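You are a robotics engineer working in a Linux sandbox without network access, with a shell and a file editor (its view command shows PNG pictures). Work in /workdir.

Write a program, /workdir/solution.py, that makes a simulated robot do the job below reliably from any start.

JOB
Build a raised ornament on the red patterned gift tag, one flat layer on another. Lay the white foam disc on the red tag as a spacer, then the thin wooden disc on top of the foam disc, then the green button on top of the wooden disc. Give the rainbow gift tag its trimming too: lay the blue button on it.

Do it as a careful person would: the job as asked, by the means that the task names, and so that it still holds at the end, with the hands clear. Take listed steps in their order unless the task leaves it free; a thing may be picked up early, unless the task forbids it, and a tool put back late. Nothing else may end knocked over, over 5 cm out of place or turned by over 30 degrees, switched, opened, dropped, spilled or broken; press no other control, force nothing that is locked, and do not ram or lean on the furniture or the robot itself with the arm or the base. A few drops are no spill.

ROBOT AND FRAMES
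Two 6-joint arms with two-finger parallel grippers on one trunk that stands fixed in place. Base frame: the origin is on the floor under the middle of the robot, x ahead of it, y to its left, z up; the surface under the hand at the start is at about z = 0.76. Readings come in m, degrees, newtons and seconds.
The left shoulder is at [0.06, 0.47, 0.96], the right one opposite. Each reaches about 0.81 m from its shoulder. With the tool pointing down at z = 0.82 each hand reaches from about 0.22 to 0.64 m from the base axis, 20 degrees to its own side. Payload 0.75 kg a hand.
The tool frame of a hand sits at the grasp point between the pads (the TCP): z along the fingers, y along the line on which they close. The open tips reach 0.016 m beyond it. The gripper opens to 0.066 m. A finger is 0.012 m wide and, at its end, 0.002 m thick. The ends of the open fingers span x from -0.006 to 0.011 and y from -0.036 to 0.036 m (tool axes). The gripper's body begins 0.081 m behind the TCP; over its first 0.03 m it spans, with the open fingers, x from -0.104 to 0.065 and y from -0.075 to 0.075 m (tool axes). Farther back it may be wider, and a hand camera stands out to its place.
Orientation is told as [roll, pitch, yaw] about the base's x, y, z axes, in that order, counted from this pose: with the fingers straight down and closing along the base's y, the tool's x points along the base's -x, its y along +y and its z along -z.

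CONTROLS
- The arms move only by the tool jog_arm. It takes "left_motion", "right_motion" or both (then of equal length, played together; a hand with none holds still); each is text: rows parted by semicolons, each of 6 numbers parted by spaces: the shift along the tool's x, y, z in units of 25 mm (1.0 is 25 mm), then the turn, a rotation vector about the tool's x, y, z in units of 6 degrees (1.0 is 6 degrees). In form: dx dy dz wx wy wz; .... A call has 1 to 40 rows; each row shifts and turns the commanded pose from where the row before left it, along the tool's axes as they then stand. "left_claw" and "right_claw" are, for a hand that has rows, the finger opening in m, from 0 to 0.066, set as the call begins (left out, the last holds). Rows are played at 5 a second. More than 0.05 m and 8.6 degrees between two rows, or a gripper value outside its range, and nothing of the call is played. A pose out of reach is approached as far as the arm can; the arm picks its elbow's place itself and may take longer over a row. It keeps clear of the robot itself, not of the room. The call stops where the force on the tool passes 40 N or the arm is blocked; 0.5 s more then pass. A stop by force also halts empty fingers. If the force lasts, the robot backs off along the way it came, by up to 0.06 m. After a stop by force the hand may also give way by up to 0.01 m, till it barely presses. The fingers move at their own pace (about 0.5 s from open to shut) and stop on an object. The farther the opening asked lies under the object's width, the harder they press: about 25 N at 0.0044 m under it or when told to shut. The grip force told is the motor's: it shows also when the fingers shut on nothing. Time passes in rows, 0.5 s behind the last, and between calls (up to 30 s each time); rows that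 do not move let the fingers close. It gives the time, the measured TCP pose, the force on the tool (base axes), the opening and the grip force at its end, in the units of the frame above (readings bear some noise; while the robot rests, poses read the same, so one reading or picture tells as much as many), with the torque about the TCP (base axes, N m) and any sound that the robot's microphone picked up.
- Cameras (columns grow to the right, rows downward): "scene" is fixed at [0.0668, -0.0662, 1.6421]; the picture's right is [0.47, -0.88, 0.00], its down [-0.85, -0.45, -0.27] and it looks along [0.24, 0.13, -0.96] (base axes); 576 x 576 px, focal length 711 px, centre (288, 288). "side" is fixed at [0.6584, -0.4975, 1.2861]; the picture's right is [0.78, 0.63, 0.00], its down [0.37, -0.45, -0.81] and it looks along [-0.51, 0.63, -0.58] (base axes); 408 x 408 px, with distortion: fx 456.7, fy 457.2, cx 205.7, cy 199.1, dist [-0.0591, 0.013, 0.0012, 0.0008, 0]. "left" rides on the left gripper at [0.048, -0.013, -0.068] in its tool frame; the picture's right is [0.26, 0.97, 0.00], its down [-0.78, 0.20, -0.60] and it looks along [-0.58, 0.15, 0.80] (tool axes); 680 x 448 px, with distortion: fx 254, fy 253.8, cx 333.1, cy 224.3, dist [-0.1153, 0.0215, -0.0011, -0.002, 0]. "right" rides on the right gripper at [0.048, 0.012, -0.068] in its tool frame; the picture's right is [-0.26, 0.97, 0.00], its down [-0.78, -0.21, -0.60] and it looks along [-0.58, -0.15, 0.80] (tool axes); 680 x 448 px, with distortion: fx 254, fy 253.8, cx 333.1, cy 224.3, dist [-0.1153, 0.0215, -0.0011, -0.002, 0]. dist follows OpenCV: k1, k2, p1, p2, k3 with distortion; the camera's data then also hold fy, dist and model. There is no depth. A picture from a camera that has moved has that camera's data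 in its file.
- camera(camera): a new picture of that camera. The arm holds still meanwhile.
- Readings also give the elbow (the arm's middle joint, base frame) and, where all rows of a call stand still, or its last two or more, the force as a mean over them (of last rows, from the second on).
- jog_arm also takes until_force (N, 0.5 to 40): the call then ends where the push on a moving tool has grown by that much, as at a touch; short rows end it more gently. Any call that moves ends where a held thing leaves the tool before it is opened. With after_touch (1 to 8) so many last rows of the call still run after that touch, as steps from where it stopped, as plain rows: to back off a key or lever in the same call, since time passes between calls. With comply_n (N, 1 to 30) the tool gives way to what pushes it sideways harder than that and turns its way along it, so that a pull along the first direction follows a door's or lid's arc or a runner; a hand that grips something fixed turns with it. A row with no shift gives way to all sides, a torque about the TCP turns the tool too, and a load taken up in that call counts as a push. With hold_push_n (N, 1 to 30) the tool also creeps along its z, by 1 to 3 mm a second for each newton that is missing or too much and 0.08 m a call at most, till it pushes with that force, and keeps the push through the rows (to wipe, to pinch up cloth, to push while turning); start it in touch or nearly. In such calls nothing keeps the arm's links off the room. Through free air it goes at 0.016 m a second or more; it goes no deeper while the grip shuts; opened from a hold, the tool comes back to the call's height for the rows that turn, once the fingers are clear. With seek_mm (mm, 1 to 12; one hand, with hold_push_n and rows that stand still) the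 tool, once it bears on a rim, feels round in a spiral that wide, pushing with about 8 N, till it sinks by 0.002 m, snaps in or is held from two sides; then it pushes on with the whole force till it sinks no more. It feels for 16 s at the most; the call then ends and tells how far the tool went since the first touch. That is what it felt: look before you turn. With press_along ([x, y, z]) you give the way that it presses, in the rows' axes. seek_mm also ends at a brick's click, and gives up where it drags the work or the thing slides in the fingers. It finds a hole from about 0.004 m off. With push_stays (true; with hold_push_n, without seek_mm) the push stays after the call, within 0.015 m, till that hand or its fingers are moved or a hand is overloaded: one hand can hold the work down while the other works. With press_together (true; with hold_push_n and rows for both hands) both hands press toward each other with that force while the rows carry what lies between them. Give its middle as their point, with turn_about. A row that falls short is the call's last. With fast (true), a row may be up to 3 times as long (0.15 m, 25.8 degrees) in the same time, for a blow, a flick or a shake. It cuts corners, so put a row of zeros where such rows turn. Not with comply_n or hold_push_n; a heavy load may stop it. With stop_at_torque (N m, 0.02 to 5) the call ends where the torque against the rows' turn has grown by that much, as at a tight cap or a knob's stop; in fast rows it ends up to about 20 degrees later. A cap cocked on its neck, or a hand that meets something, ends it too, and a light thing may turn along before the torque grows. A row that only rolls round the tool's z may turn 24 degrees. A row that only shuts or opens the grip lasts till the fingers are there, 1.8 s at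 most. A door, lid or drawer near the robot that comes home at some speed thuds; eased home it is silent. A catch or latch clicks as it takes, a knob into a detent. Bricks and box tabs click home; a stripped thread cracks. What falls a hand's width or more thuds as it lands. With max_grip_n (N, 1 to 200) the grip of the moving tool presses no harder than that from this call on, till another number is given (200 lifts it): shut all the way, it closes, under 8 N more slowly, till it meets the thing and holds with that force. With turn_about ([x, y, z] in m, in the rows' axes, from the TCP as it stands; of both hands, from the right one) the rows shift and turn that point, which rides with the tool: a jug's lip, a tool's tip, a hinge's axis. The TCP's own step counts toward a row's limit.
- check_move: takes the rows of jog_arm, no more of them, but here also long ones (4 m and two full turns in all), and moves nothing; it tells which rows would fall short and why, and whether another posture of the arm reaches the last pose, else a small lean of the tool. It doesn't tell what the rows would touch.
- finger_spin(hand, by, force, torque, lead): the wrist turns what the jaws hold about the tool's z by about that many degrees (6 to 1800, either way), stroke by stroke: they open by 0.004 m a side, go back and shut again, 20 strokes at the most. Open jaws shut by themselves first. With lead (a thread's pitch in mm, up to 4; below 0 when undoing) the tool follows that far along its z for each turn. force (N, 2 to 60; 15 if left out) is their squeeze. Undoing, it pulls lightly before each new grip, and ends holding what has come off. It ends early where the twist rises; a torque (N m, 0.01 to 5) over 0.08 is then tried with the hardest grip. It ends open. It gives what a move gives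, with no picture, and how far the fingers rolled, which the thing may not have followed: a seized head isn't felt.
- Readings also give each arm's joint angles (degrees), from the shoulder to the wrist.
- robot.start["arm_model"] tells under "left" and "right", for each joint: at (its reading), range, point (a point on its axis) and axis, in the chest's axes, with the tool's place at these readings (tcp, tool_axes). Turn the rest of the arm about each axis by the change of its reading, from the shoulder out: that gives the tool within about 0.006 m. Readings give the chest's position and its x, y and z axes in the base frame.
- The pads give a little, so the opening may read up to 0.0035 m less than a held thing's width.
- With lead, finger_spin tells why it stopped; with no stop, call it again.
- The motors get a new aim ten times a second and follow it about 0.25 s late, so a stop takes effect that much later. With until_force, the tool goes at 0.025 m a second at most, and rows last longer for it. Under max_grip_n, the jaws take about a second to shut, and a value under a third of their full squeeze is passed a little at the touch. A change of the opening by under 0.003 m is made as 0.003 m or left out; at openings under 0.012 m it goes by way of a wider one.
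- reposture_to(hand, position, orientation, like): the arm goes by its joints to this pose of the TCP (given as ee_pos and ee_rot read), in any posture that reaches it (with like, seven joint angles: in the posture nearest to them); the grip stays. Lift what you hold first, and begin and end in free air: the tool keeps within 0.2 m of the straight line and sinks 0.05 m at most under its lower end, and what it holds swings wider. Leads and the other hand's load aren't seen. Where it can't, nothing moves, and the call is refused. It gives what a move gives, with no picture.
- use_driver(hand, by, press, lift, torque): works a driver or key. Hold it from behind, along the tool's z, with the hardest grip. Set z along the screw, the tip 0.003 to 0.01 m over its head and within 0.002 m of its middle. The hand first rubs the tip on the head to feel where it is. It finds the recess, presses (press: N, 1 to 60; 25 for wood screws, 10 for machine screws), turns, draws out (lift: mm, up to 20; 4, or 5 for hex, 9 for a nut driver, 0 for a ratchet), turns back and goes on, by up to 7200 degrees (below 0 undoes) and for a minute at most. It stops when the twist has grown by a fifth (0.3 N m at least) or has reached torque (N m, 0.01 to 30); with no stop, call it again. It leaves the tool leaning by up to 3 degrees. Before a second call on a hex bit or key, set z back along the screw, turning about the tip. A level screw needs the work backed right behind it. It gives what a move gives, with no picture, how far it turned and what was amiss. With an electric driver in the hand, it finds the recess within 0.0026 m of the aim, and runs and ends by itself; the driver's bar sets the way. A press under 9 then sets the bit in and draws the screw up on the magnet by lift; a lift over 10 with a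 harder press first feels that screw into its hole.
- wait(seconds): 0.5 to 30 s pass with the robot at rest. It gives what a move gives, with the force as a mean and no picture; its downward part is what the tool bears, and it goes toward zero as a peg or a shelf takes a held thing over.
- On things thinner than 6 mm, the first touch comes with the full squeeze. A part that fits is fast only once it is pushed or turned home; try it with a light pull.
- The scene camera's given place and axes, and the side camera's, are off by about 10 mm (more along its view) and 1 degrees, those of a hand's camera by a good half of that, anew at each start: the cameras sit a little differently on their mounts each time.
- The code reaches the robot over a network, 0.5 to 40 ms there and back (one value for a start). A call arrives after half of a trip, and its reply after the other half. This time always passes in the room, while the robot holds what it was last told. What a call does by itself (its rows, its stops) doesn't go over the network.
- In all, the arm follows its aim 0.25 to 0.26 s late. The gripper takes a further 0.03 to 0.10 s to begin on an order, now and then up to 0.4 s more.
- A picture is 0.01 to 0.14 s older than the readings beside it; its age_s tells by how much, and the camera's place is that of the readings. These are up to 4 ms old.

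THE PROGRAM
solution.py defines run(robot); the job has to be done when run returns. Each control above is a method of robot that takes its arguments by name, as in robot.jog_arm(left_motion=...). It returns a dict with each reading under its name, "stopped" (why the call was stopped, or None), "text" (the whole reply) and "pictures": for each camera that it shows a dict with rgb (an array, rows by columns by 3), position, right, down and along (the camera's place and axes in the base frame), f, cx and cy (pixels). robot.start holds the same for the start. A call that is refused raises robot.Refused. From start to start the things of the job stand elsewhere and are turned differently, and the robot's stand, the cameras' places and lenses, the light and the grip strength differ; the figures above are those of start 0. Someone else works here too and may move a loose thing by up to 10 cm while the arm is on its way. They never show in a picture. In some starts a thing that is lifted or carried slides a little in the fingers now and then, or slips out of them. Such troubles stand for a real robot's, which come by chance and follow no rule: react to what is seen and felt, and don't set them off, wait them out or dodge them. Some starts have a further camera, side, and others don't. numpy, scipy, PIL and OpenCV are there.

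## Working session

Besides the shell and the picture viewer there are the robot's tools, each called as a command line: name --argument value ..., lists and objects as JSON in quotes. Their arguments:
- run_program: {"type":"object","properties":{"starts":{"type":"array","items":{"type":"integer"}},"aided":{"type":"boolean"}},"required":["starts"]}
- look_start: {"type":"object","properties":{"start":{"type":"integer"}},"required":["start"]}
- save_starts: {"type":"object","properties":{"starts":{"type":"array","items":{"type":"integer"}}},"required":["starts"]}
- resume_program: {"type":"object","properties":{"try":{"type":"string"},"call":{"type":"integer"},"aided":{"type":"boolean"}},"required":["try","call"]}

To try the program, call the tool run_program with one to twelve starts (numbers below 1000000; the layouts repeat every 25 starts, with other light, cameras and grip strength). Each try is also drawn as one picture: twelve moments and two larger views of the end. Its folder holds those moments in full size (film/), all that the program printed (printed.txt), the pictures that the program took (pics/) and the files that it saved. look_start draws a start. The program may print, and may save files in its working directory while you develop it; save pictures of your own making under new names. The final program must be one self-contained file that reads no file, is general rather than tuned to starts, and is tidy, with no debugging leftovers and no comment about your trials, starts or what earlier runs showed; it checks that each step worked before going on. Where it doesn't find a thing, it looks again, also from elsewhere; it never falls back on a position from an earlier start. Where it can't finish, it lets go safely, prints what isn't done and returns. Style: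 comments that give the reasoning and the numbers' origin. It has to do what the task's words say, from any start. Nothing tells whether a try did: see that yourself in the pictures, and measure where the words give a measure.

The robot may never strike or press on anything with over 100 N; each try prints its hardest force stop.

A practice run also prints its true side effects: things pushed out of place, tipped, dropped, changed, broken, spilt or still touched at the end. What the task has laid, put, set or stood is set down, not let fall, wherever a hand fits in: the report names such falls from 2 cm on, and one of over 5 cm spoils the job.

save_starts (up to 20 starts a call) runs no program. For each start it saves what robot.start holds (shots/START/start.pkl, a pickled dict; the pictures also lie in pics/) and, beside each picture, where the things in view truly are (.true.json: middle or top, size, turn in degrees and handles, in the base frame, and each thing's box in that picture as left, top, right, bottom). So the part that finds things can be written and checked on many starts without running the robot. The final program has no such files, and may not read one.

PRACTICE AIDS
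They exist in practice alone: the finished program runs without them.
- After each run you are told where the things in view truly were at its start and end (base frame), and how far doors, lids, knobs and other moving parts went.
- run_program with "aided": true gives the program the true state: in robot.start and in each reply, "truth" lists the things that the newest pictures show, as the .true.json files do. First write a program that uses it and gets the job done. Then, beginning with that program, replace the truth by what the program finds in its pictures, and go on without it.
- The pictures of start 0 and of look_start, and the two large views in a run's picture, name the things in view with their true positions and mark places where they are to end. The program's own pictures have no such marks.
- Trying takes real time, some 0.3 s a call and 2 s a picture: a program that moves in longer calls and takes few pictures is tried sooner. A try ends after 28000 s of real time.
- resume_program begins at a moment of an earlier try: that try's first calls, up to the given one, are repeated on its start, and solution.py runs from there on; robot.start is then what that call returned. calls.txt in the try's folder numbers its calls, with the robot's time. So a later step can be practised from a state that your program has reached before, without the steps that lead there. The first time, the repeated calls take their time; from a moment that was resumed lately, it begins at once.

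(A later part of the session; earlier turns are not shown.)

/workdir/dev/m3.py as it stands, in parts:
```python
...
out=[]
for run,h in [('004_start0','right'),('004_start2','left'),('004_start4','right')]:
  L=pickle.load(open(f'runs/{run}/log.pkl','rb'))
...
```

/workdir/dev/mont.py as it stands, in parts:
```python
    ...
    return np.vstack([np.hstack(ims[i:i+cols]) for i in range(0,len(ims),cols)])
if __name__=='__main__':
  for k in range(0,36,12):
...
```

View /workdir/dev/h0.png

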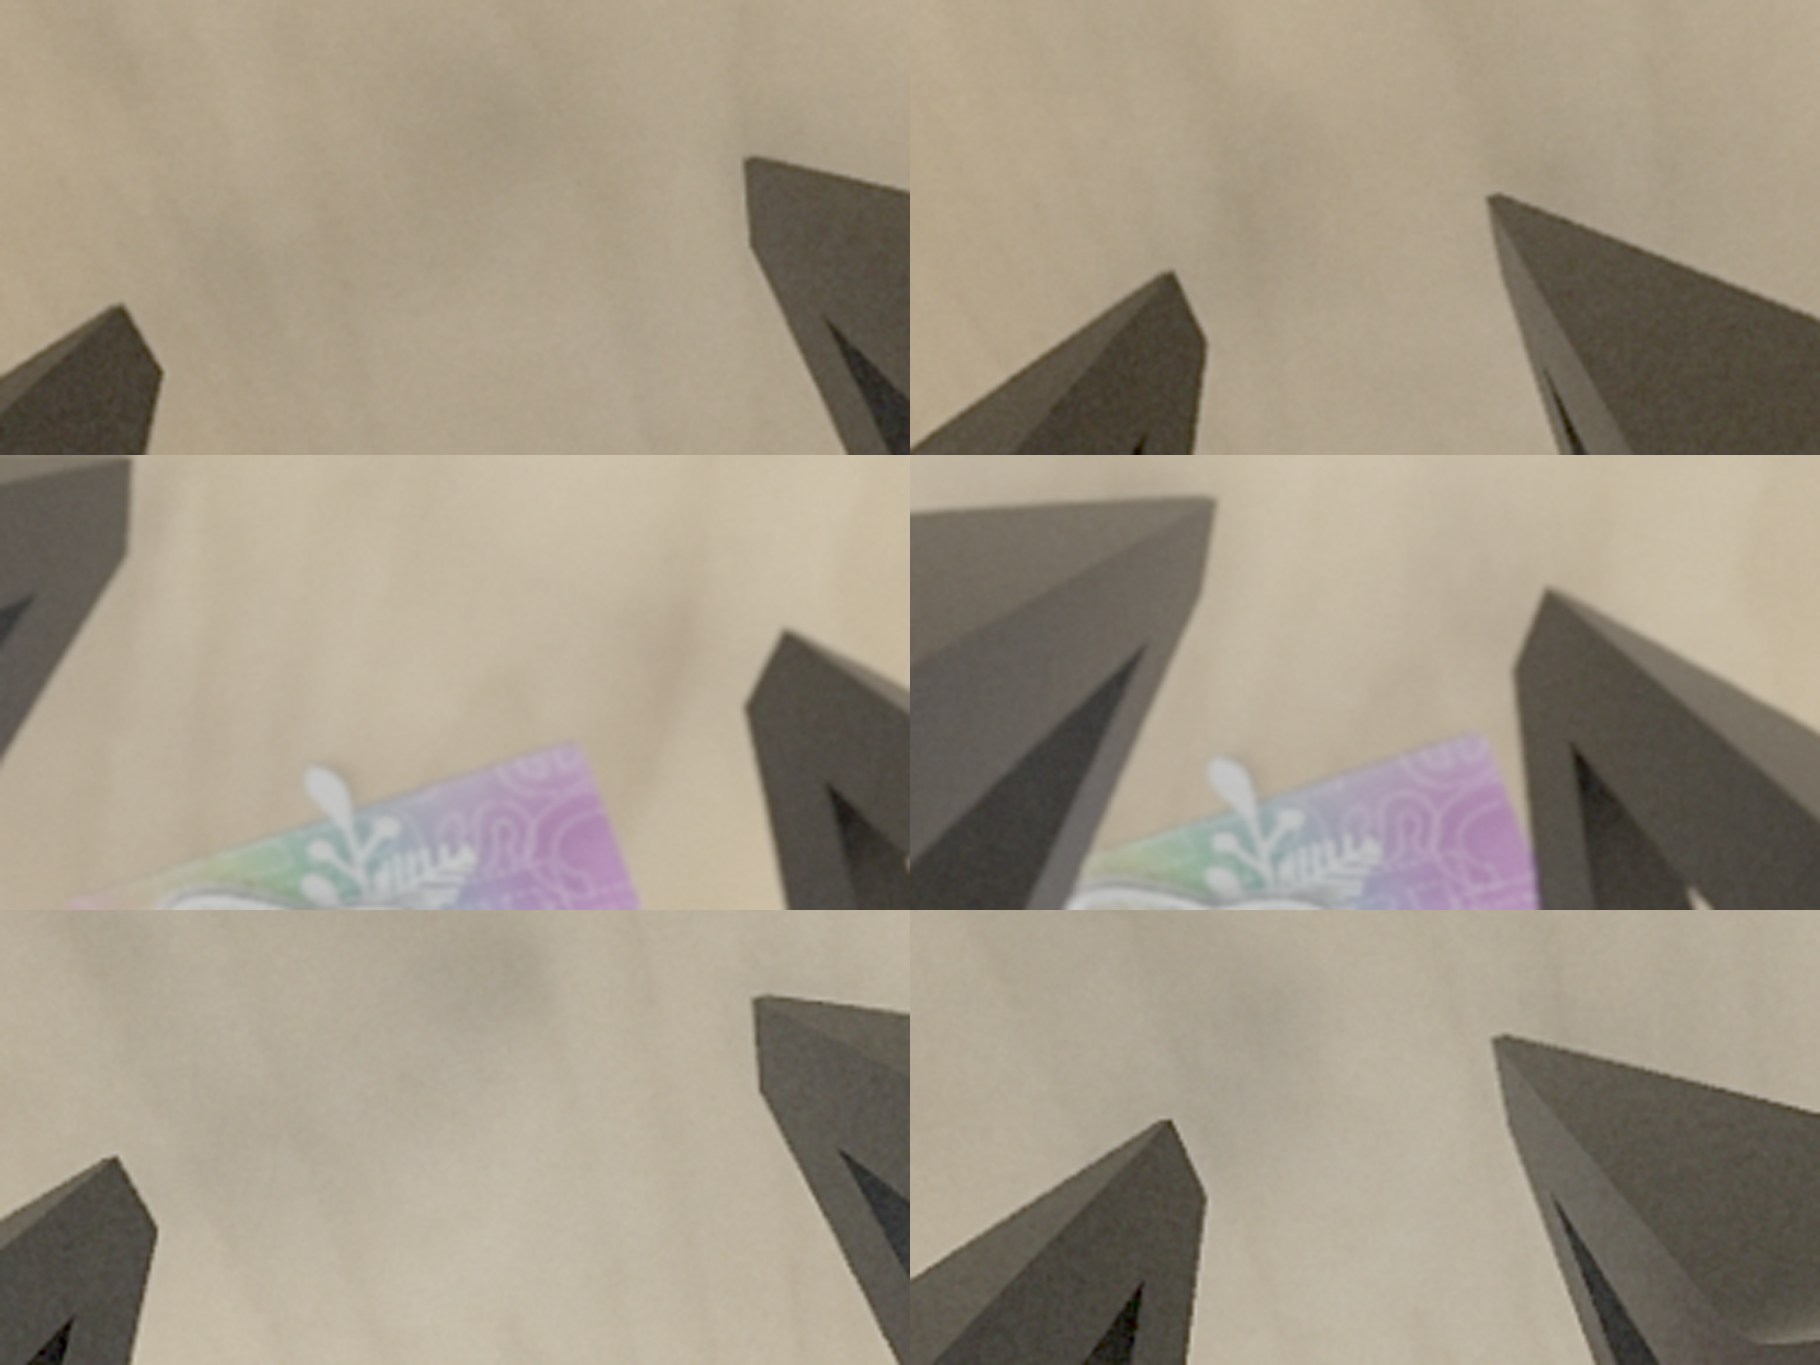

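```bash
cd /workdir; cat > dev/lib.py <<'E'
import pickle,cv2,numpy as np,json,glob
from scipy.spatial.transform import Rotation as Rot
from scipy.optimize import least_squares
from scipy import ndimage as ndi
R0=np.diag([-1.,1,-1])
np.set_printoptions(precision=4,suppress=True,linewidth=170)
def T_of(p,R):
    T=np.eye(4);T[:3,:3]=R;T[:3,3]=p;return T
def tool(r,h):
    return T_of(r[h+'_ee_pos'], Rot.from_euler('xyz',r[h+'_ee_rot'],degrees=True).as_matrix()@R0)
def camT(p):
    R=np.array([p['right'],p['down'],p['along']]).T
    u,_,v=np.linalg.svd(R)
    return T_of(p['position'],u@v)
def inv(T): return np.linalg.inv(T)
def expT(x): return T_of(x[:3],Rot.from_rotvec(x[3:6]).as_matrix())
def logT(T): return np.r_[T[:3,3],Rot.from_matrix(T[:3,:3]).as_rotvec()]
def show6(x): return np.r_[x[:3]*1000,np.degrees(x[3:6])].round(2)
def xf(T,P): return np.asarray(P)@T[:3,:3].T+T[:3,3]
def proj(p,Pc):
    Pc=np.asarray(Pc,float); z=np.maximum(Pc[...,2],1e-4)
    x=Pc[...,0]/z;y=Pc[...,1]/z
    k1,k2,p1,p2,k3=p.get('dist',np.zeros(5))
    r2=x*x+y*y; d=1+r2*(k1+r2*(k2+r2*k3))
    xd=x*d+2*p1*x*y+p2*(r2+2*x*x); yd=y*d+p1*(r2+2*y*y)+2*p2*x*y
    return np.stack([p['f']*xd+p['cx']-OFF,p.get('fy',p['f'])*yd+p['cy']-OFF],-1)
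OFF=0.5
def rays(p,uv):
    uv=np.asarray(uv,float)
    xd=(uv[...,0]+OFF-p['cx'])/p['f'];yd=(uv[...,1]+OFF-p['cy'])/p.get('fy',p['f'])
    k1,k2,p1,p2,k3=p.get('dist',np.zeros(5))
    x,y=xd.copy(),yd.copy()
    for _ in range(25):
        r2=x*x+y*y; d=1+r2*(k1+r2*(k2+r2*k3))
        x=(xd-2*p1*x*y-p2*(r2+2*x*x))/d; y=(yd-p1*(r2+2*y*y)-2*p2*x*y)/d
    return np.stack([x,y,np.ones_like(x)],-1)
def onplane(p,T,uv,z=0.76):
    d=rays(p,uv)@T[:3,:3].T
    return T[:3,3]+d*((z-T[2,3])/d[...,2])[...,None]
def load(run): return pickle.load(open(f'/workdir/runs/{run}/log.pkl','rb'))
def start(s): return pickle.load(open(f'/workdir/shots/{s}/start.pkl','rb'))
def truth(s):
    T={}
    for f in glob.glob(f'/workdir/shots/{s}/pics/*.true.json'):
        for t in json.load(open(f))['things']: T.setdefault(t['name'],t)
    return T
def mont(ims,cols,size=None):
    if size: ims=[cv2.resize(i,size,interpolation=cv2.INTER_AREA) for i in ims]
    ims=list(ims)
    while len(ims)%cols: ims.append(np.zeros_like(ims[0]))
    return np.vstack([np.hstack(ims[i:i+cols]) for i in range(0,len(ims),cols)])
E
cat > dev/a1.py <<'E'
from lib import *
for s in range(0,8):
    st=start(s)
    print(s,*[show6(logT(inv(tool(st,h))@camT(st['pictures'][h]))) for h in('left','right')])
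L=load('004_start0')
for e in L:
    if 'pic' in e and e['h']=='right' and e['tag']=='pose': print(show6(logT(inv(tool(e['r'],'right'))@camT(e['pic']))),e['r']['right_ee_rot'])
E
python dev/a1.py
```

```text
0 [ 46.77 -12.23 -67.66 -31.18 -23.97  72.43] [ 47.61  12.6  -67.34 -25.8  -33.33 100.73]
1 [ 46.55 -12.38 -67.31 -31.18 -24.    72.43] [ 47.25  12.61 -67.26 -25.61 -33.37 100.8 ]
2 [ 47.39 -13.09 -67.72 -31.12 -24.    72.35] [ 47.49  12.21 -67.7  -25.67 -33.28 100.76]
3 [ 47.95 -12.99 -67.78 -31.09 -23.86  72.43] [ 47.69  12.53 -67.48 -25.63 -33.32 100.82]
4 [ 46.57 -13.26 -67.56 -31.07 -24.07  72.39] [ 47.57  12.5  -67.3  -25.64 -33.46 100.78]
5 [ 47.2  -13.21 -67.42 -31.11 -23.99  72.33] [ 47.47  12.51 -67.48 -25.6  -33.43 100.73]
6 [ 47.85 -13.36 -67.54 -31.08 -23.93  72.51] [ 47.85  12.33 -67.53 -25.68 -33.38 100.86]
7 [ 48.06 -13.26 -67.45 -31.13 -23.96  72.47] [ 47.67  12.21 -67.57 -25.72 -33.42 100.83]
[ 47.46  12.49 -67.9  -25.73 -33.45 100.77] [0.1, -0.5, 43.9]
[ 47.67  12.55 -67.44 -25.75 -33.41 100.76] [-0.1, -15.7, 49.9]
[ 47.57  12.53 -67.81 -25.73 -33.38 100.82] [-0.1, -16.4, 49.9]
[ 47.57  12.52 -67.46 -25.74 -33.33 100.83] [-1.2, 0.5, 16.4]
[ 47.64  12.6  -67.74 -25.68 -33.41 100.73] [-0.3, -0.8, 60.5]
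[ 47.55  12.43 -67.34 -25.7  -33.4  100.72] [-0.3, -0.8, 60.5]
[ 47.47  12.83 -67.78 -25.77 -33.36 100.83] [-0.1, -8.7, 49.3]
[ 47.48  12.38 -67.63 -25.7  -33.35 100.77] [-0.5, 1.2, 44.6]
[ 47.4   12.55 -67.77 -25.73 -33.33 100.77] [-0.1, -0.9, 44.6]
[ 47.23  12.6  -67.4  -25.73 -33.4  100.76] [0.2, -0.3, -2.1]
[ 47.36  12.43 -67.52 -25.7  -33.44 100.79] [-0.2, -19.5, 50.1]
[ 47.45  12.65 -67.52 -25.67 -33.38 100.76] [-0.2, -20.4, 50.1]
[ 47.66  12.3  -67.47 -25.73 -33.4  100.74] [0.4, 1.4, 71.8]
[ 47.34  12.52 -67.78 -25.75 -33.4  100.74] [-0.1, -17.4, 51.0]
[ 47.38  12.45 -67.66 -25.74 -33.35 100.77] [-0.1, -17.9, 50.9]
[ 47.62  12.5  -67.95 -25.73 -33.35 100.71] [0.5, 0.3, 69.5]
[ 47.46  12.21 -67.56 -25.73 -33.29 100.77] [0.1, -0.7, 36.5]
[ 47.22  12.49 -67.72 -25.75 -33.4  100.73] [0.2, -0.8, 36.5]
[ 47.11  12.45 -67.5  -25.73 -33.32 100.77] [-0.2, -13.4, 48.7]
[ 47.64  12.17 -67.69 -25.78 -33.34 100.76] [-0.1, -0.2, 46.0]
[ 47.59  12.28 -67.82 -25.76 -33.3  100.73] [-0.1, -2.0, 46.0]
[ 47.41  12.27 -67.48 -25.68 -33.33 100.8 ] [0.7, 1.2, 96.7]
[ 47.56  12.6  -67.79 -25.66 -33.35 100.79] [-0.6, 1.4, 35.1]
[ 47.39  12.51 -67.46 -25.7  -33.4  100.77] [0.1, -0.7, 35.0]
```

```bash
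cd /workdir; cat > dev/a2.py <<'E'
from lib import *
L=load('004_start0')
es=[e for e in L if 'pic' in e and e['h']=='right' and e['tag']=='gap']
M=inv(tool(es[0]['r'],'right'))@camT(es[0]['pic'])
p=es[0]['pic']
def tri(obs):
    def f(x):
        return np.concatenate([proj(p,xf(inv(M),x+[0,s*g/2,0]))-np.array(uv)+0.5 for s,g,uv in obs])
    r=least_squares(f,[0,0,0.016]); print(r.x,r.fun)
tri([(-1,.066,(234.6,216.9)),(1,.066,(412.9,175.4)),(-1,.033,(274.6,207.4)),(1,.033,(364.9,186.6))])
tri([(-1,.066,(246,236.6)),(1,.066,(414.6,200.3)),(-1,.033,(284.6,228.6)),(1,.033,(369.4,208.6))])
# lines: far inner edge and outer edge : planes
print(M)
E
python dev/a2.py
```

```text
[ 0.0051 -0.0042  0.0093] [-0.1795 -0.038   0.0416  0.2914  0.1899 -0.1326 -0.0647 -0.1354]
[-0.0048 -0.0044  0.0095] [-0.0116 -0.2338  0.04   -0.3245 -0.1152 -0.5713  0.0814  1.0848]
[[-0.2559 -0.7756 -0.577   0.0476]
 [ 0.9667 -0.2047 -0.1536  0.0124]
 [ 0.001  -0.5971  0.8022 -0.0676]
 [ 0.      0.      0.      1.    ]]
```

```bash
cd /workdir; cat > dev/a3.py <<'E'
from lib import *
def segs(g,gap,n=14):
    # g: xa, xb, za, zb, t, far dx, far dy, near dx, near dy, y0
    xa,xb,za,zb,t,fdx,fdy,ndx,ndy,y0=g
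    out=[]
    for s in(-1,1):
        A=np.array([xa,gap/2+y0,za]);B=np.array([xb,gap/2+y0,zb]);A2=A+[0,t,0]
        C=B+np.array([fdx,fdy,-1])*0.028;D=A2+np.array([ndx,ndy,-1])*0.028
        for P,Q,k,a,b in((C,B,n,0,.93),(B,A,6,.2,.8),(A2,D,n,.08,1)):
            u=np.linspace(a,b,k)[:,None]
            X=(P+(Q-P)*u)*[1,s,1]; X2=(P+(Q-P)*(u+.01))*[1,s,1]
            out.append((X,X2,np.full(k,s)))
    return [np.concatenate(x) for x in zip(*out)]
def project(p,M,g,gap):
    X,X2,s=segs(g,gap); Mi=inv(M)
    a=proj(p,xf(Mi,X));b=proj(p,xf(Mi,X2));t=b-a;t/=np.linalg.norm(t,axis=1)[:,None]
    n=np.c_[-t[:,1],t[:,0]]*s[:,None]*-1
    return a,n
def edges(gray,a,n,w):
    d=np.arange(-w,w+.01,.25)
    P=a[:,None]+n[:,None]*d[None,:,None]
    v=ndi.map_coordinates(gray,[P[...,1],P[...,0]],order=1,mode='nearest')
    gr=ndi.gaussian_filter1d(v,3,axis=1,order=1)
    k=np.clip(gr.argmax(1),1,len(d)-2);i=np.arange(len(k))
    y0,y1,y2=gr[i,k-1],gr[i,k],gr[i,k+1]
    o=d[k]+.25*np.clip(.5*(y0-y2)/(y0-2*y1+y2-1e-9),-1,1)
    return a+n*o[:,None],y1*4
if __name__=='__main__':
  L=load('004_start0')
  es=[e for e in L if 'pic' in e and e['h']=='right' and e['tag']=='gap']
  M0=inv(tool(es[0]['r'],'right'))@camT(es[0]['pic'])
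  p=es[0]['pic']
  M=T_of([0,0.0043,0.0066],np.eye(3))@M0
  def lres(P,Q,s,g,uv):
      n=np.cross(xf(inv(M),(P+[0,g/2,0])*[1,s,1]),xf(inv(M),(Q+[0,g/2,0])*[1,s,1]));n/=np.linalg.norm(n)
      return rays(p,uv)@n*254
  A=np.array([.005,.001,.016]);B=np.array([-.005,0,.016])
  r=least_squares(lambda x:[lres(B,B+[x[0],x[1],-1],s,.066,uv) for s,uv in((-1,(216,420)),(1,(520,440)))],[0,0]);print(r.x)
  r2=least_squares(lambda x:[lres(A,A+[x[0],x[1],-1],s,.066,uv) for s,uv in((-1,(70,330)),(1,(590,216)))],[0,0]);print(r2.x)
  g=np.array([.005,-.005,.016,.016,.001,*r.x,*r2.x,0])
  ims=[]
  for i in (0,3):
    im=es[i]['pic']['rgb'][:,:,::-1].copy()
    a,n=project(p,M,g,es[i]['r']['right_finger_gap'])
    for q,m in zip(a,n):
        cv2.line(im,tuple(np.int32(q*16)),tuple(np.int32((q+m*5)*16)),(0,255,0),1,cv2.LINE_AA,4)
    ims.append(im)
  cv2.imwrite('/workdir/dev/h0.png',np.hstack(ims))
E
python dev/a3.py
```

```text
[-0.4455  0.131 ]
[0.0669 0.7509]
```

View /workdir/dev/h0.png

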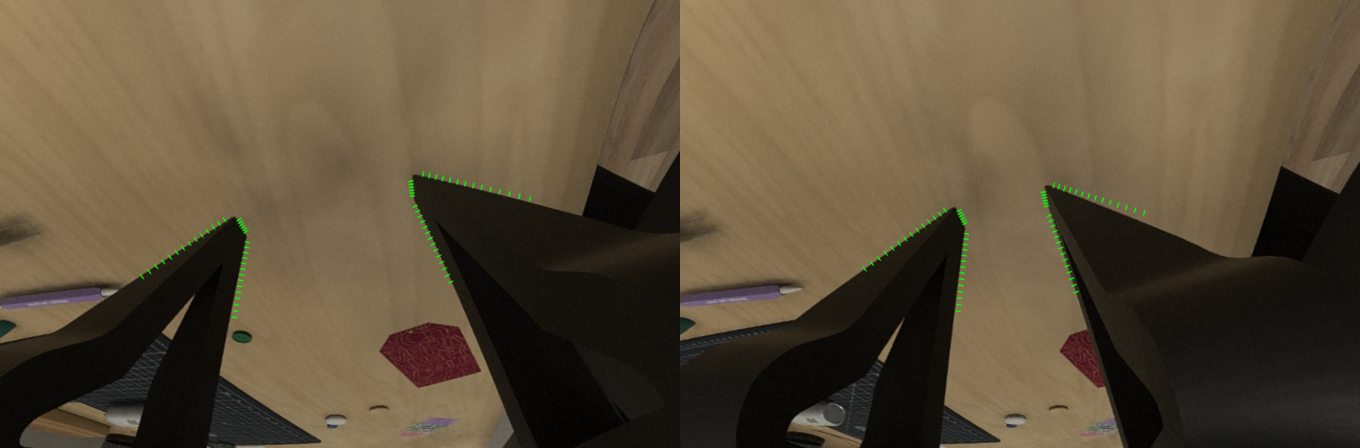

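```bash
cd /workdir; cat > dev/a4.py <<'E'
from a3 import *
def gray(p): return np.sqrt(p['rgb'].astype(np.float32).mean(2)+4)
def coarse(ps,gaps,M0,g):
    best=(-1,None)
    G=[cv2.GaussianBlur(gray(p),(0,0),2.0) for p in ps]
    r=np.arange(-.018,.0181,.0015)
    D=np.array(np.meshgrid(r,r,r)).reshape(3,-1).T
    sc=np.zeros(len(D))
    for p,gap,Gi in zip(ps,gaps,G):
        X,X2,s=segs(g,gap); a0,n=project(p,M0,g,gap)
        a=proj(p,xf(inv(M0),X[None]-D[:,None]))
        f=lambda P:ndi.map_coordinates(Gi,[P[...,1],P[...,0]],order=1,mode='nearest')
        sc+=(f(a+n*4)-f(a-n*4)).mean(1)
    return D[sc.argmax()]
def mount(M0,x): return T_of(M0[:3,3]+x[:3],Rot.from_rotvec(x[3:]).as_matrix()@M0[:3,:3])
if __name__=='__main__':
  g=np.array([.005,-.005,.016,.016,.001,-.4455,.131,.0669,.7509,0])
  sets=[]
  for run in('004_start0','004_start2','004_start4'):
    L=load(run)
    for h in('left','right'):
        es=[e for e in L if 'pic' in e and e['h']==h and e['tag']=='gap']
        M0=inv(tool(es[0]['r'],h))@camT(es[0]['pic'])
        es=[es[i] for i in(0,1,2,3,4)]
        sets.append(dict(ps=[e['pic'] for e in es],gaps=[e['r'][h+'_finger_gap'] for e in es],M0=M0))
  xs=[np.r_[coarse(s['ps'][:2],s['gaps'][:2],s['M0'],g),0,0,0] for s in sets]
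  print(np.array(xs))
  for w in(12,8,5,3,2,2):
    obs=[]
    for s,x in zip(sets,xs):
        o=[]
        for p,gap in zip(s['ps'],s['gaps']):
            a,n=project(p,mount(s['M0'],x),g,gap); o.append(edges(gray(p),a,n,w))
        obs.append(o)
    def f(v):
        g=v[:10];R=[]
        for k,(s,o) in enumerate(zip(sets,obs)):
            x=v[10+6*k:16+6*k]
            for p,gap,(e,st) in zip(s['ps'],s['gaps'],o):
                a,n=project(p,mount(s['M0'],x),g,gap); R.append(((e-a)*n).sum(1))
        return np.r_[np.concatenate(R),np.concatenate([v[10+6*k:16+6*k]/np.r_[[.006]*3,[.01]*3]*.3 for k in range(6)])]
    r=least_squares(f,np.r_[g,np.concatenate(xs)],loss='soft_l1',f_scale=.3,x_scale=np.r_[[.001]*5,[.01]*4,.001,np.tile([.001]*3+[.01]*3,6)])
    g=r.x[:10];xs=list(r.x[10:].reshape(6,6))
    print(w,g*1000,np.median(np.abs(r.fun)))
  for x in xs: print(show6(x))
  res=r.fun[:-36].reshape(6,5,-1); print(res.mean((0,1)).round(2)); print(res.std((1,2)))
  np.save('/workdir/dev/g.npy',g)
E
cd dev; time python a4.py
```

```text
[[-0.009   0.0015  0.009   0.      0.      0.    ]
 [ 0.      0.0045  0.006   0.      0.      0.    ]
 [-0.012   0.003   0.0015  0.      0.      0.    ]
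 [-0.0045  0.0045 -0.003   0.      0.      0.    ]
 [-0.0015 -0.0015  0.006   0.      0.      0.    ]
 [-0.006   0.003   0.003   0.      0.      0.    ]]
12 [   9.9568    0.2297   11.4782   11.3673    2.0375 -349.5472   96.9037  206.177   431.7393   -0.0523] 0.11171649590549074
8 [   9.9572    0.2307   11.4361   11.3532    2.0153 -350.5871   97.5433  206.3203  433.3451   -0.058 ] 0.10553529115690038
5 [   9.9594    0.2333   11.4291   11.3491    2.0144 -349.8661   97.1429  206.2389  433.4908   -0.0593] 0.1067512012039947
3 [   9.9666    0.2397   11.4218   11.3428    2.0138 -349.8098   97.0828  205.9492  434.0174   -0.0609] 0.10537752523248226
2 [   9.9701    0.2445   11.4045   11.3285    2.0185 -350.1734   97.2382  205.7084  434.5044   -0.0637] 0.10279328123305703
2 [   9.9705    0.2449   11.404    11.3278    2.019  -350.1709   97.2434  205.6828  434.5518   -0.0639] 0.10298991074764387
[-2.39  1.8   4.46  0.12 -0.46 -0.25]
[4.9  4.7  1.44 0.17 0.32 0.15]
[-6.09  3.24 -2.56  0.26 -0.08 -0.35]
[ 0.56  4.68 -6.75 -0.25  0.12  0.6 ]
[ 2.63 -1.21  2.11 -0.1   0.59 -0.4 ]
[-0.27  1.98 -0.13 -0.16 -0.47  0.12]
[ 0.03  0.01 -0.01 -0.01  0.01  0.01 -0.01  0.01  0.02  0.03  0.01  0.   -0.02  0.01  0.05  0.01  0.03 -0.03 -0.06 -0.05  0.01  0.01  0.01  0.    0.04  0.01 -0.01  0.03
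  0.02  0.01  0.    0.02 -0.12 -0.02 -0.07 -0.03 -0.02 -0.01 -0.04 -0.03 -0.02  0.01  0.01  0.01  0.04  0.03  0.01  0.04  0.03 -0.   -0.   -0.04 -0.03 -0.09 -0.05 -0.05
 -0.03 -0.02 -0.01 -0.02 -0.01 -0.01  0.01  0.01  0.   -0.01 -0.   -0.05]
[0.1715 0.1376 0.194  0.175  0.192  0.1984]
real	0m13.382s
user	0m16.950s
sys	0m0.272s
```

```bash
cd /workdir; cat > dev/a5.py <<'E'
from a4 import *
g=np.load('/workdir/dev/g.npy')
def calib(ps,gaps,M0,g=g):
    x=np.r_[coarse(ps,gaps,M0,g),0,0,0]
    for w in(8,4,2):
        o=[edges(gray(p),*project(p,mount(M0,x),g,gap),w) for p,gap in zip(ps,gaps)]
        def f(x):
            R=[]
            for p,gap,(e,st) in zip(ps,gaps,o):
                a,n=project(p,mount(M0,x),g,gap); R.append(((e-a)*n).sum(1)*(st>0.25))
            return np.r_[np.concatenate(R),x/np.r_[[.006]*3,[.01]*3]*.3]
        r=least_squares(f,x,loss='cauchy',f_scale=.3,x_scale=[.001]*3+[.01]*3);x=r.x
    return x,np.median(np.abs(r.fun))
if __name__=='__main__':
  X=[]
  for s in range(40):
    st=start(s)
    for h in('left','right'):
        M0=inv(tool(st,h))@camT(st['pictures'][h])
        x,m=calib([st['pictures'][h]],[st[h+'_finger_gap']],M0); X.append(np.r_[show6(x),m])
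  X=np.array(X); print(X[:10]); 
  for k in(0,1): print(np.median(X[k::2],0),X[k::2].mean(0),X[k::2].std(0),X[k::2].min(0),X[k::2].max(0),sep='\n')
E
cd dev; time python a5.py
```

```text
[[-1.42    2.38    4.58    0.15   -0.51   -0.24    0.1085]
 [ 5.27    5.74   -0.59    0.19    0.42    0.69    0.0881]
 [ 4.39   -0.27   -6.05    0.08    0.16   -0.51    0.1132]
 [ 0.89    3.15   -9.01    0.26   -0.67    0.08    0.0704]
 [-6.61    4.25   -2.42    0.34   -0.15   -0.27    0.0716]
 [ 0.81    5.48   -6.62   -0.06   -0.02    0.65    0.0496]
 [ 8.65    0.04   -6.89    0.05   -0.24   -0.4     0.0687]
 [-1.76    2.51    5.64   -0.26   -0.09    0.42    0.076 ]
 [ 2.76    0.38    2.28   -0.2     0.45   -0.28    0.0672]
 [-0.17    1.84   -0.24   -0.39   -0.45    0.07    0.0929]]
[-0.03    0.66   -2.775  -0.12   -0.14   -0.225   0.0823]
[ 0.1622  0.525  -2.9653 -0.0705 -0.149  -0.16    0.0804]
[4.2324 4.8267 5.4946 0.4147 0.2881 0.399  0.018 ]
[ -8.51   -12.66   -16.26    -0.9     -0.83    -0.92     0.0517]
[11.36    9.5    12.01    1.26    0.45    1.22    0.1365]
[ 1.01    1.625  -5.515   0.115  -0.105   0.06    0.0744]
[ 1.2215  1.0445 -4.9933  0.038  -0.1032  0.079   0.0737]
[4.8114 3.1193 5.23   0.3677 0.363  0.4084 0.0179]
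[ -8.4     -5.54   -14.31    -0.93    -0.81    -0.85     0.0464]
[15.52    7.99    5.64    0.73    0.62    1.21    0.1238]
real	0m13.143s
user	0m12.356s
sys	0m0.941s
```

```bash
cd /workdir; python - <<'E'
import numpy as np
g=np.load('dev/g.npy'); g[:2]-=.0007; g[2:4]+=.0046; np.save('dev/g.npy',g); print(g)
E
cat > dev/b1.py <<'E'
from a5 import *
import sys
RES=.0005;X0,Y0,NX,NY=.15,-.5,1500,2000
def ortho(p,T,z=.76):
    gx,gy=np.meshgrid(X0+RES*np.arange(NX),Y0+RES*np.arange(NY))
    Pc=xf(inv(T),np.stack([gx,gy,np.full_like(gx,z)],-1))
    uv=proj(p,Pc).astype(np.float32)
    dist=np.linalg.norm(Pc,axis=-1)
    ok=(Pc[...,2]>0.02)&(np.hypot(Pc[...,0],Pc[...,1])<2.2*Pc[...,2])&(uv[...,0]>2)&(uv[...,1]>2)&(uv[...,0]<p['rgb'].shape[1]-3)&(uv[...,1]<p['rgb'].shape[0]-3)&((T[2,3]-z)/dist>.28)
    im=cv2.remap(p['rgb'],uv[...,0],uv[...,1],cv2.INTER_CUBIC); im[~ok]=0
    return im,ok
sift=cv2.SIFT_create(contrastThreshold=.012)
def feats(p,T):
    im,ok=ortho(p,T)
    k,d=sift.detectAndCompute(cv2.cvtColor(im,cv2.COLOR_RGB2GRAY),cv2.erode(ok.astype(np.uint8),np.ones((15,15))))
    P=np.array([[X0+RES*(q.pt[0]-.25),Y0+RES*(q.pt[1]-.25),.76] for q in k]).reshape(-1,3)
    return P,proj(p,xf(inv(T),P)),d
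if __name__=='__main__':
  run=sys.argv[1]; L=load(run)
  E=[e for e in L if 'pic' in e and e['tag'] in('scene','pose')]
  mounts={}
  for h in('left','right'):
    es=[e for e in L if 'pic' in e and e['h']==h and e['tag']=='gap'][:5]
    M0=np.mean([inv(tool(e['r'],h))@camT(e['pic']) for e in L if 'pic' in e and e['h']==h],0)
    u,_,v=np.linalg.svd(M0[:3,:3]);M0[:3,:3]=u@v
    x,m=calib([e['pic'] for e in es],[e['r'][h+'_finger_gap'] for e in es],M0); mounts[h]=(M0,mount(M0,x)); print(h,show6(x),m,show6(logT(M0)))
  for e in E:
    e['T0']=camT(e['pic'])
    if e['h']!='scene': e['T0']=e['T0']@inv(mounts[e['h']][0])@mounts[e['h']][1]
    e['f']=feats(e['pic'],e['T0'])
  bf=cv2.BFMatcher()
  pairs=[]
  for i,a in enumerate(E):
    for j,b in enumerate(E[:i]):
        if a['f'][2] is None or b['f'][2] is None or len(a['f'][0])<5 or len(b['f'][0])<5: continue
        mask=(np.linalg.norm(a['f'][0][:,None]-b['f'][0][None],axis=2)<.06).astype(np.uint8)
        m=[x[0] for x in bf.knnMatch(a['f'][2],b['f'][2],k=2,mask=mask) if len(x)==2 and x[0].distance<.7*x[1].distance]
        if len(m)<12: continue
        ia=np.array([x.queryIdx for x in m]);ib=np.array([x.trainIdx for x in m])
        H,inl=cv2.findHomography(a['f'][0][ia,:2],b['f'][0][ib,:2],cv2.RANSAC,.0015)
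        if H is None or inl.sum()<15 or inl.mean()<.4: continue
        inl=inl.ravel()>0
        pairs.append((i,j,a['f'][1][ia[inl]],b['f'][1][ib[inl]]))
  print(len(pairs),[sum(len(p[2]) for p in pairs if i in p[:2]) for i in range(len(E))])
  for e in E: del e['f']
  pickle.dump((E,pairs,mounts),open(f'/workdir/dev/pairs_{run}.pkl','wb'))
  cv2.imwrite('/workdir/dev/h0.png',mont([ortho(E[i]['pic'],E[i]['T0'])[0][:,:,::-1] for i in(0,1,2,4,5,7)],3,(600,800)))
E
cd dev; time python b1.py 004_start0
```

```text
[ 9.27048292e-03 -4.55134019e-04  1.60040090e-02  1.59278471e-02
  2.01904058e-03 -3.50170935e-01  9.72434390e-02  2.05682796e-01
  4.34551822e-01 -6.38693132e-05]bash:  1586 Killed                     python b1.py 004_start0

real	0m36.511s
user	0m34.777s
sys	0m7.714s
```

View /workdir/dev/h0.png

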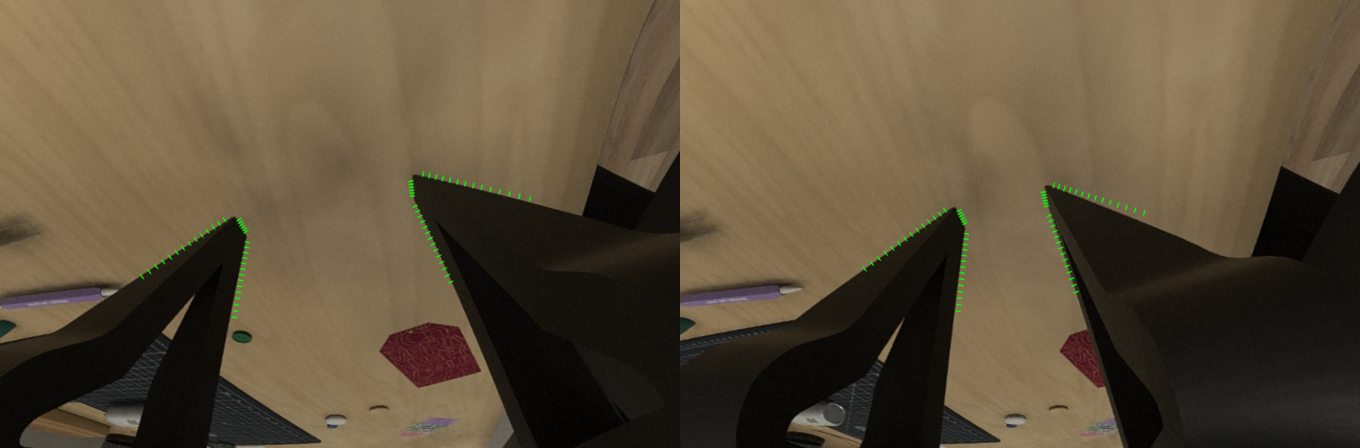

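```bash
cd /workdir/dev; free -m; sed -i 's/RES=.0005;X0,Y0,NX,NY=.15,-.5,1500,2000/RES=.0007;X0,Y0,NX,NY=.18,-.45,900,1300/; s/SIFT_create(contrastThreshold=.012)/SIFT_create(2500,contrastThreshold=.015)/' b1.py; time python -u b1.py 004_start0
```

```text
               total        used        free      shared  buff/cache   available
Mem:            3984         249        3825          13          66        3734
Swap:              0           0           0
left [-2.79  2.03  9.11  0.11 -0.48 -0.25] 0.1105301105264725 [ 47.37 -11.96 -67.57 -31.18 -23.94  72.4 ]
right [4.35 4.66 6.11 0.24 0.34 0.19] 0.08415950225827148 [ 47.44  12.46 -67.63 -25.72 -33.38 100.76]
109 [0, 324, 171, 210, 1053, 930, 767, 0, 667, 501, 0, 620, 612, 386, 773, 629, 271, 201, 227, 85, 222, 222, 441, 495, 635, 119, 78, 0, 54, 415, 370, 105, 562, 396, 0, 403, 575, 182, 162, 180, 0, 152, 152, 0, 776, 633, 64, 0, 0]
real	2m44.859s
user	2m38.871s
sys	0m15.151s
```

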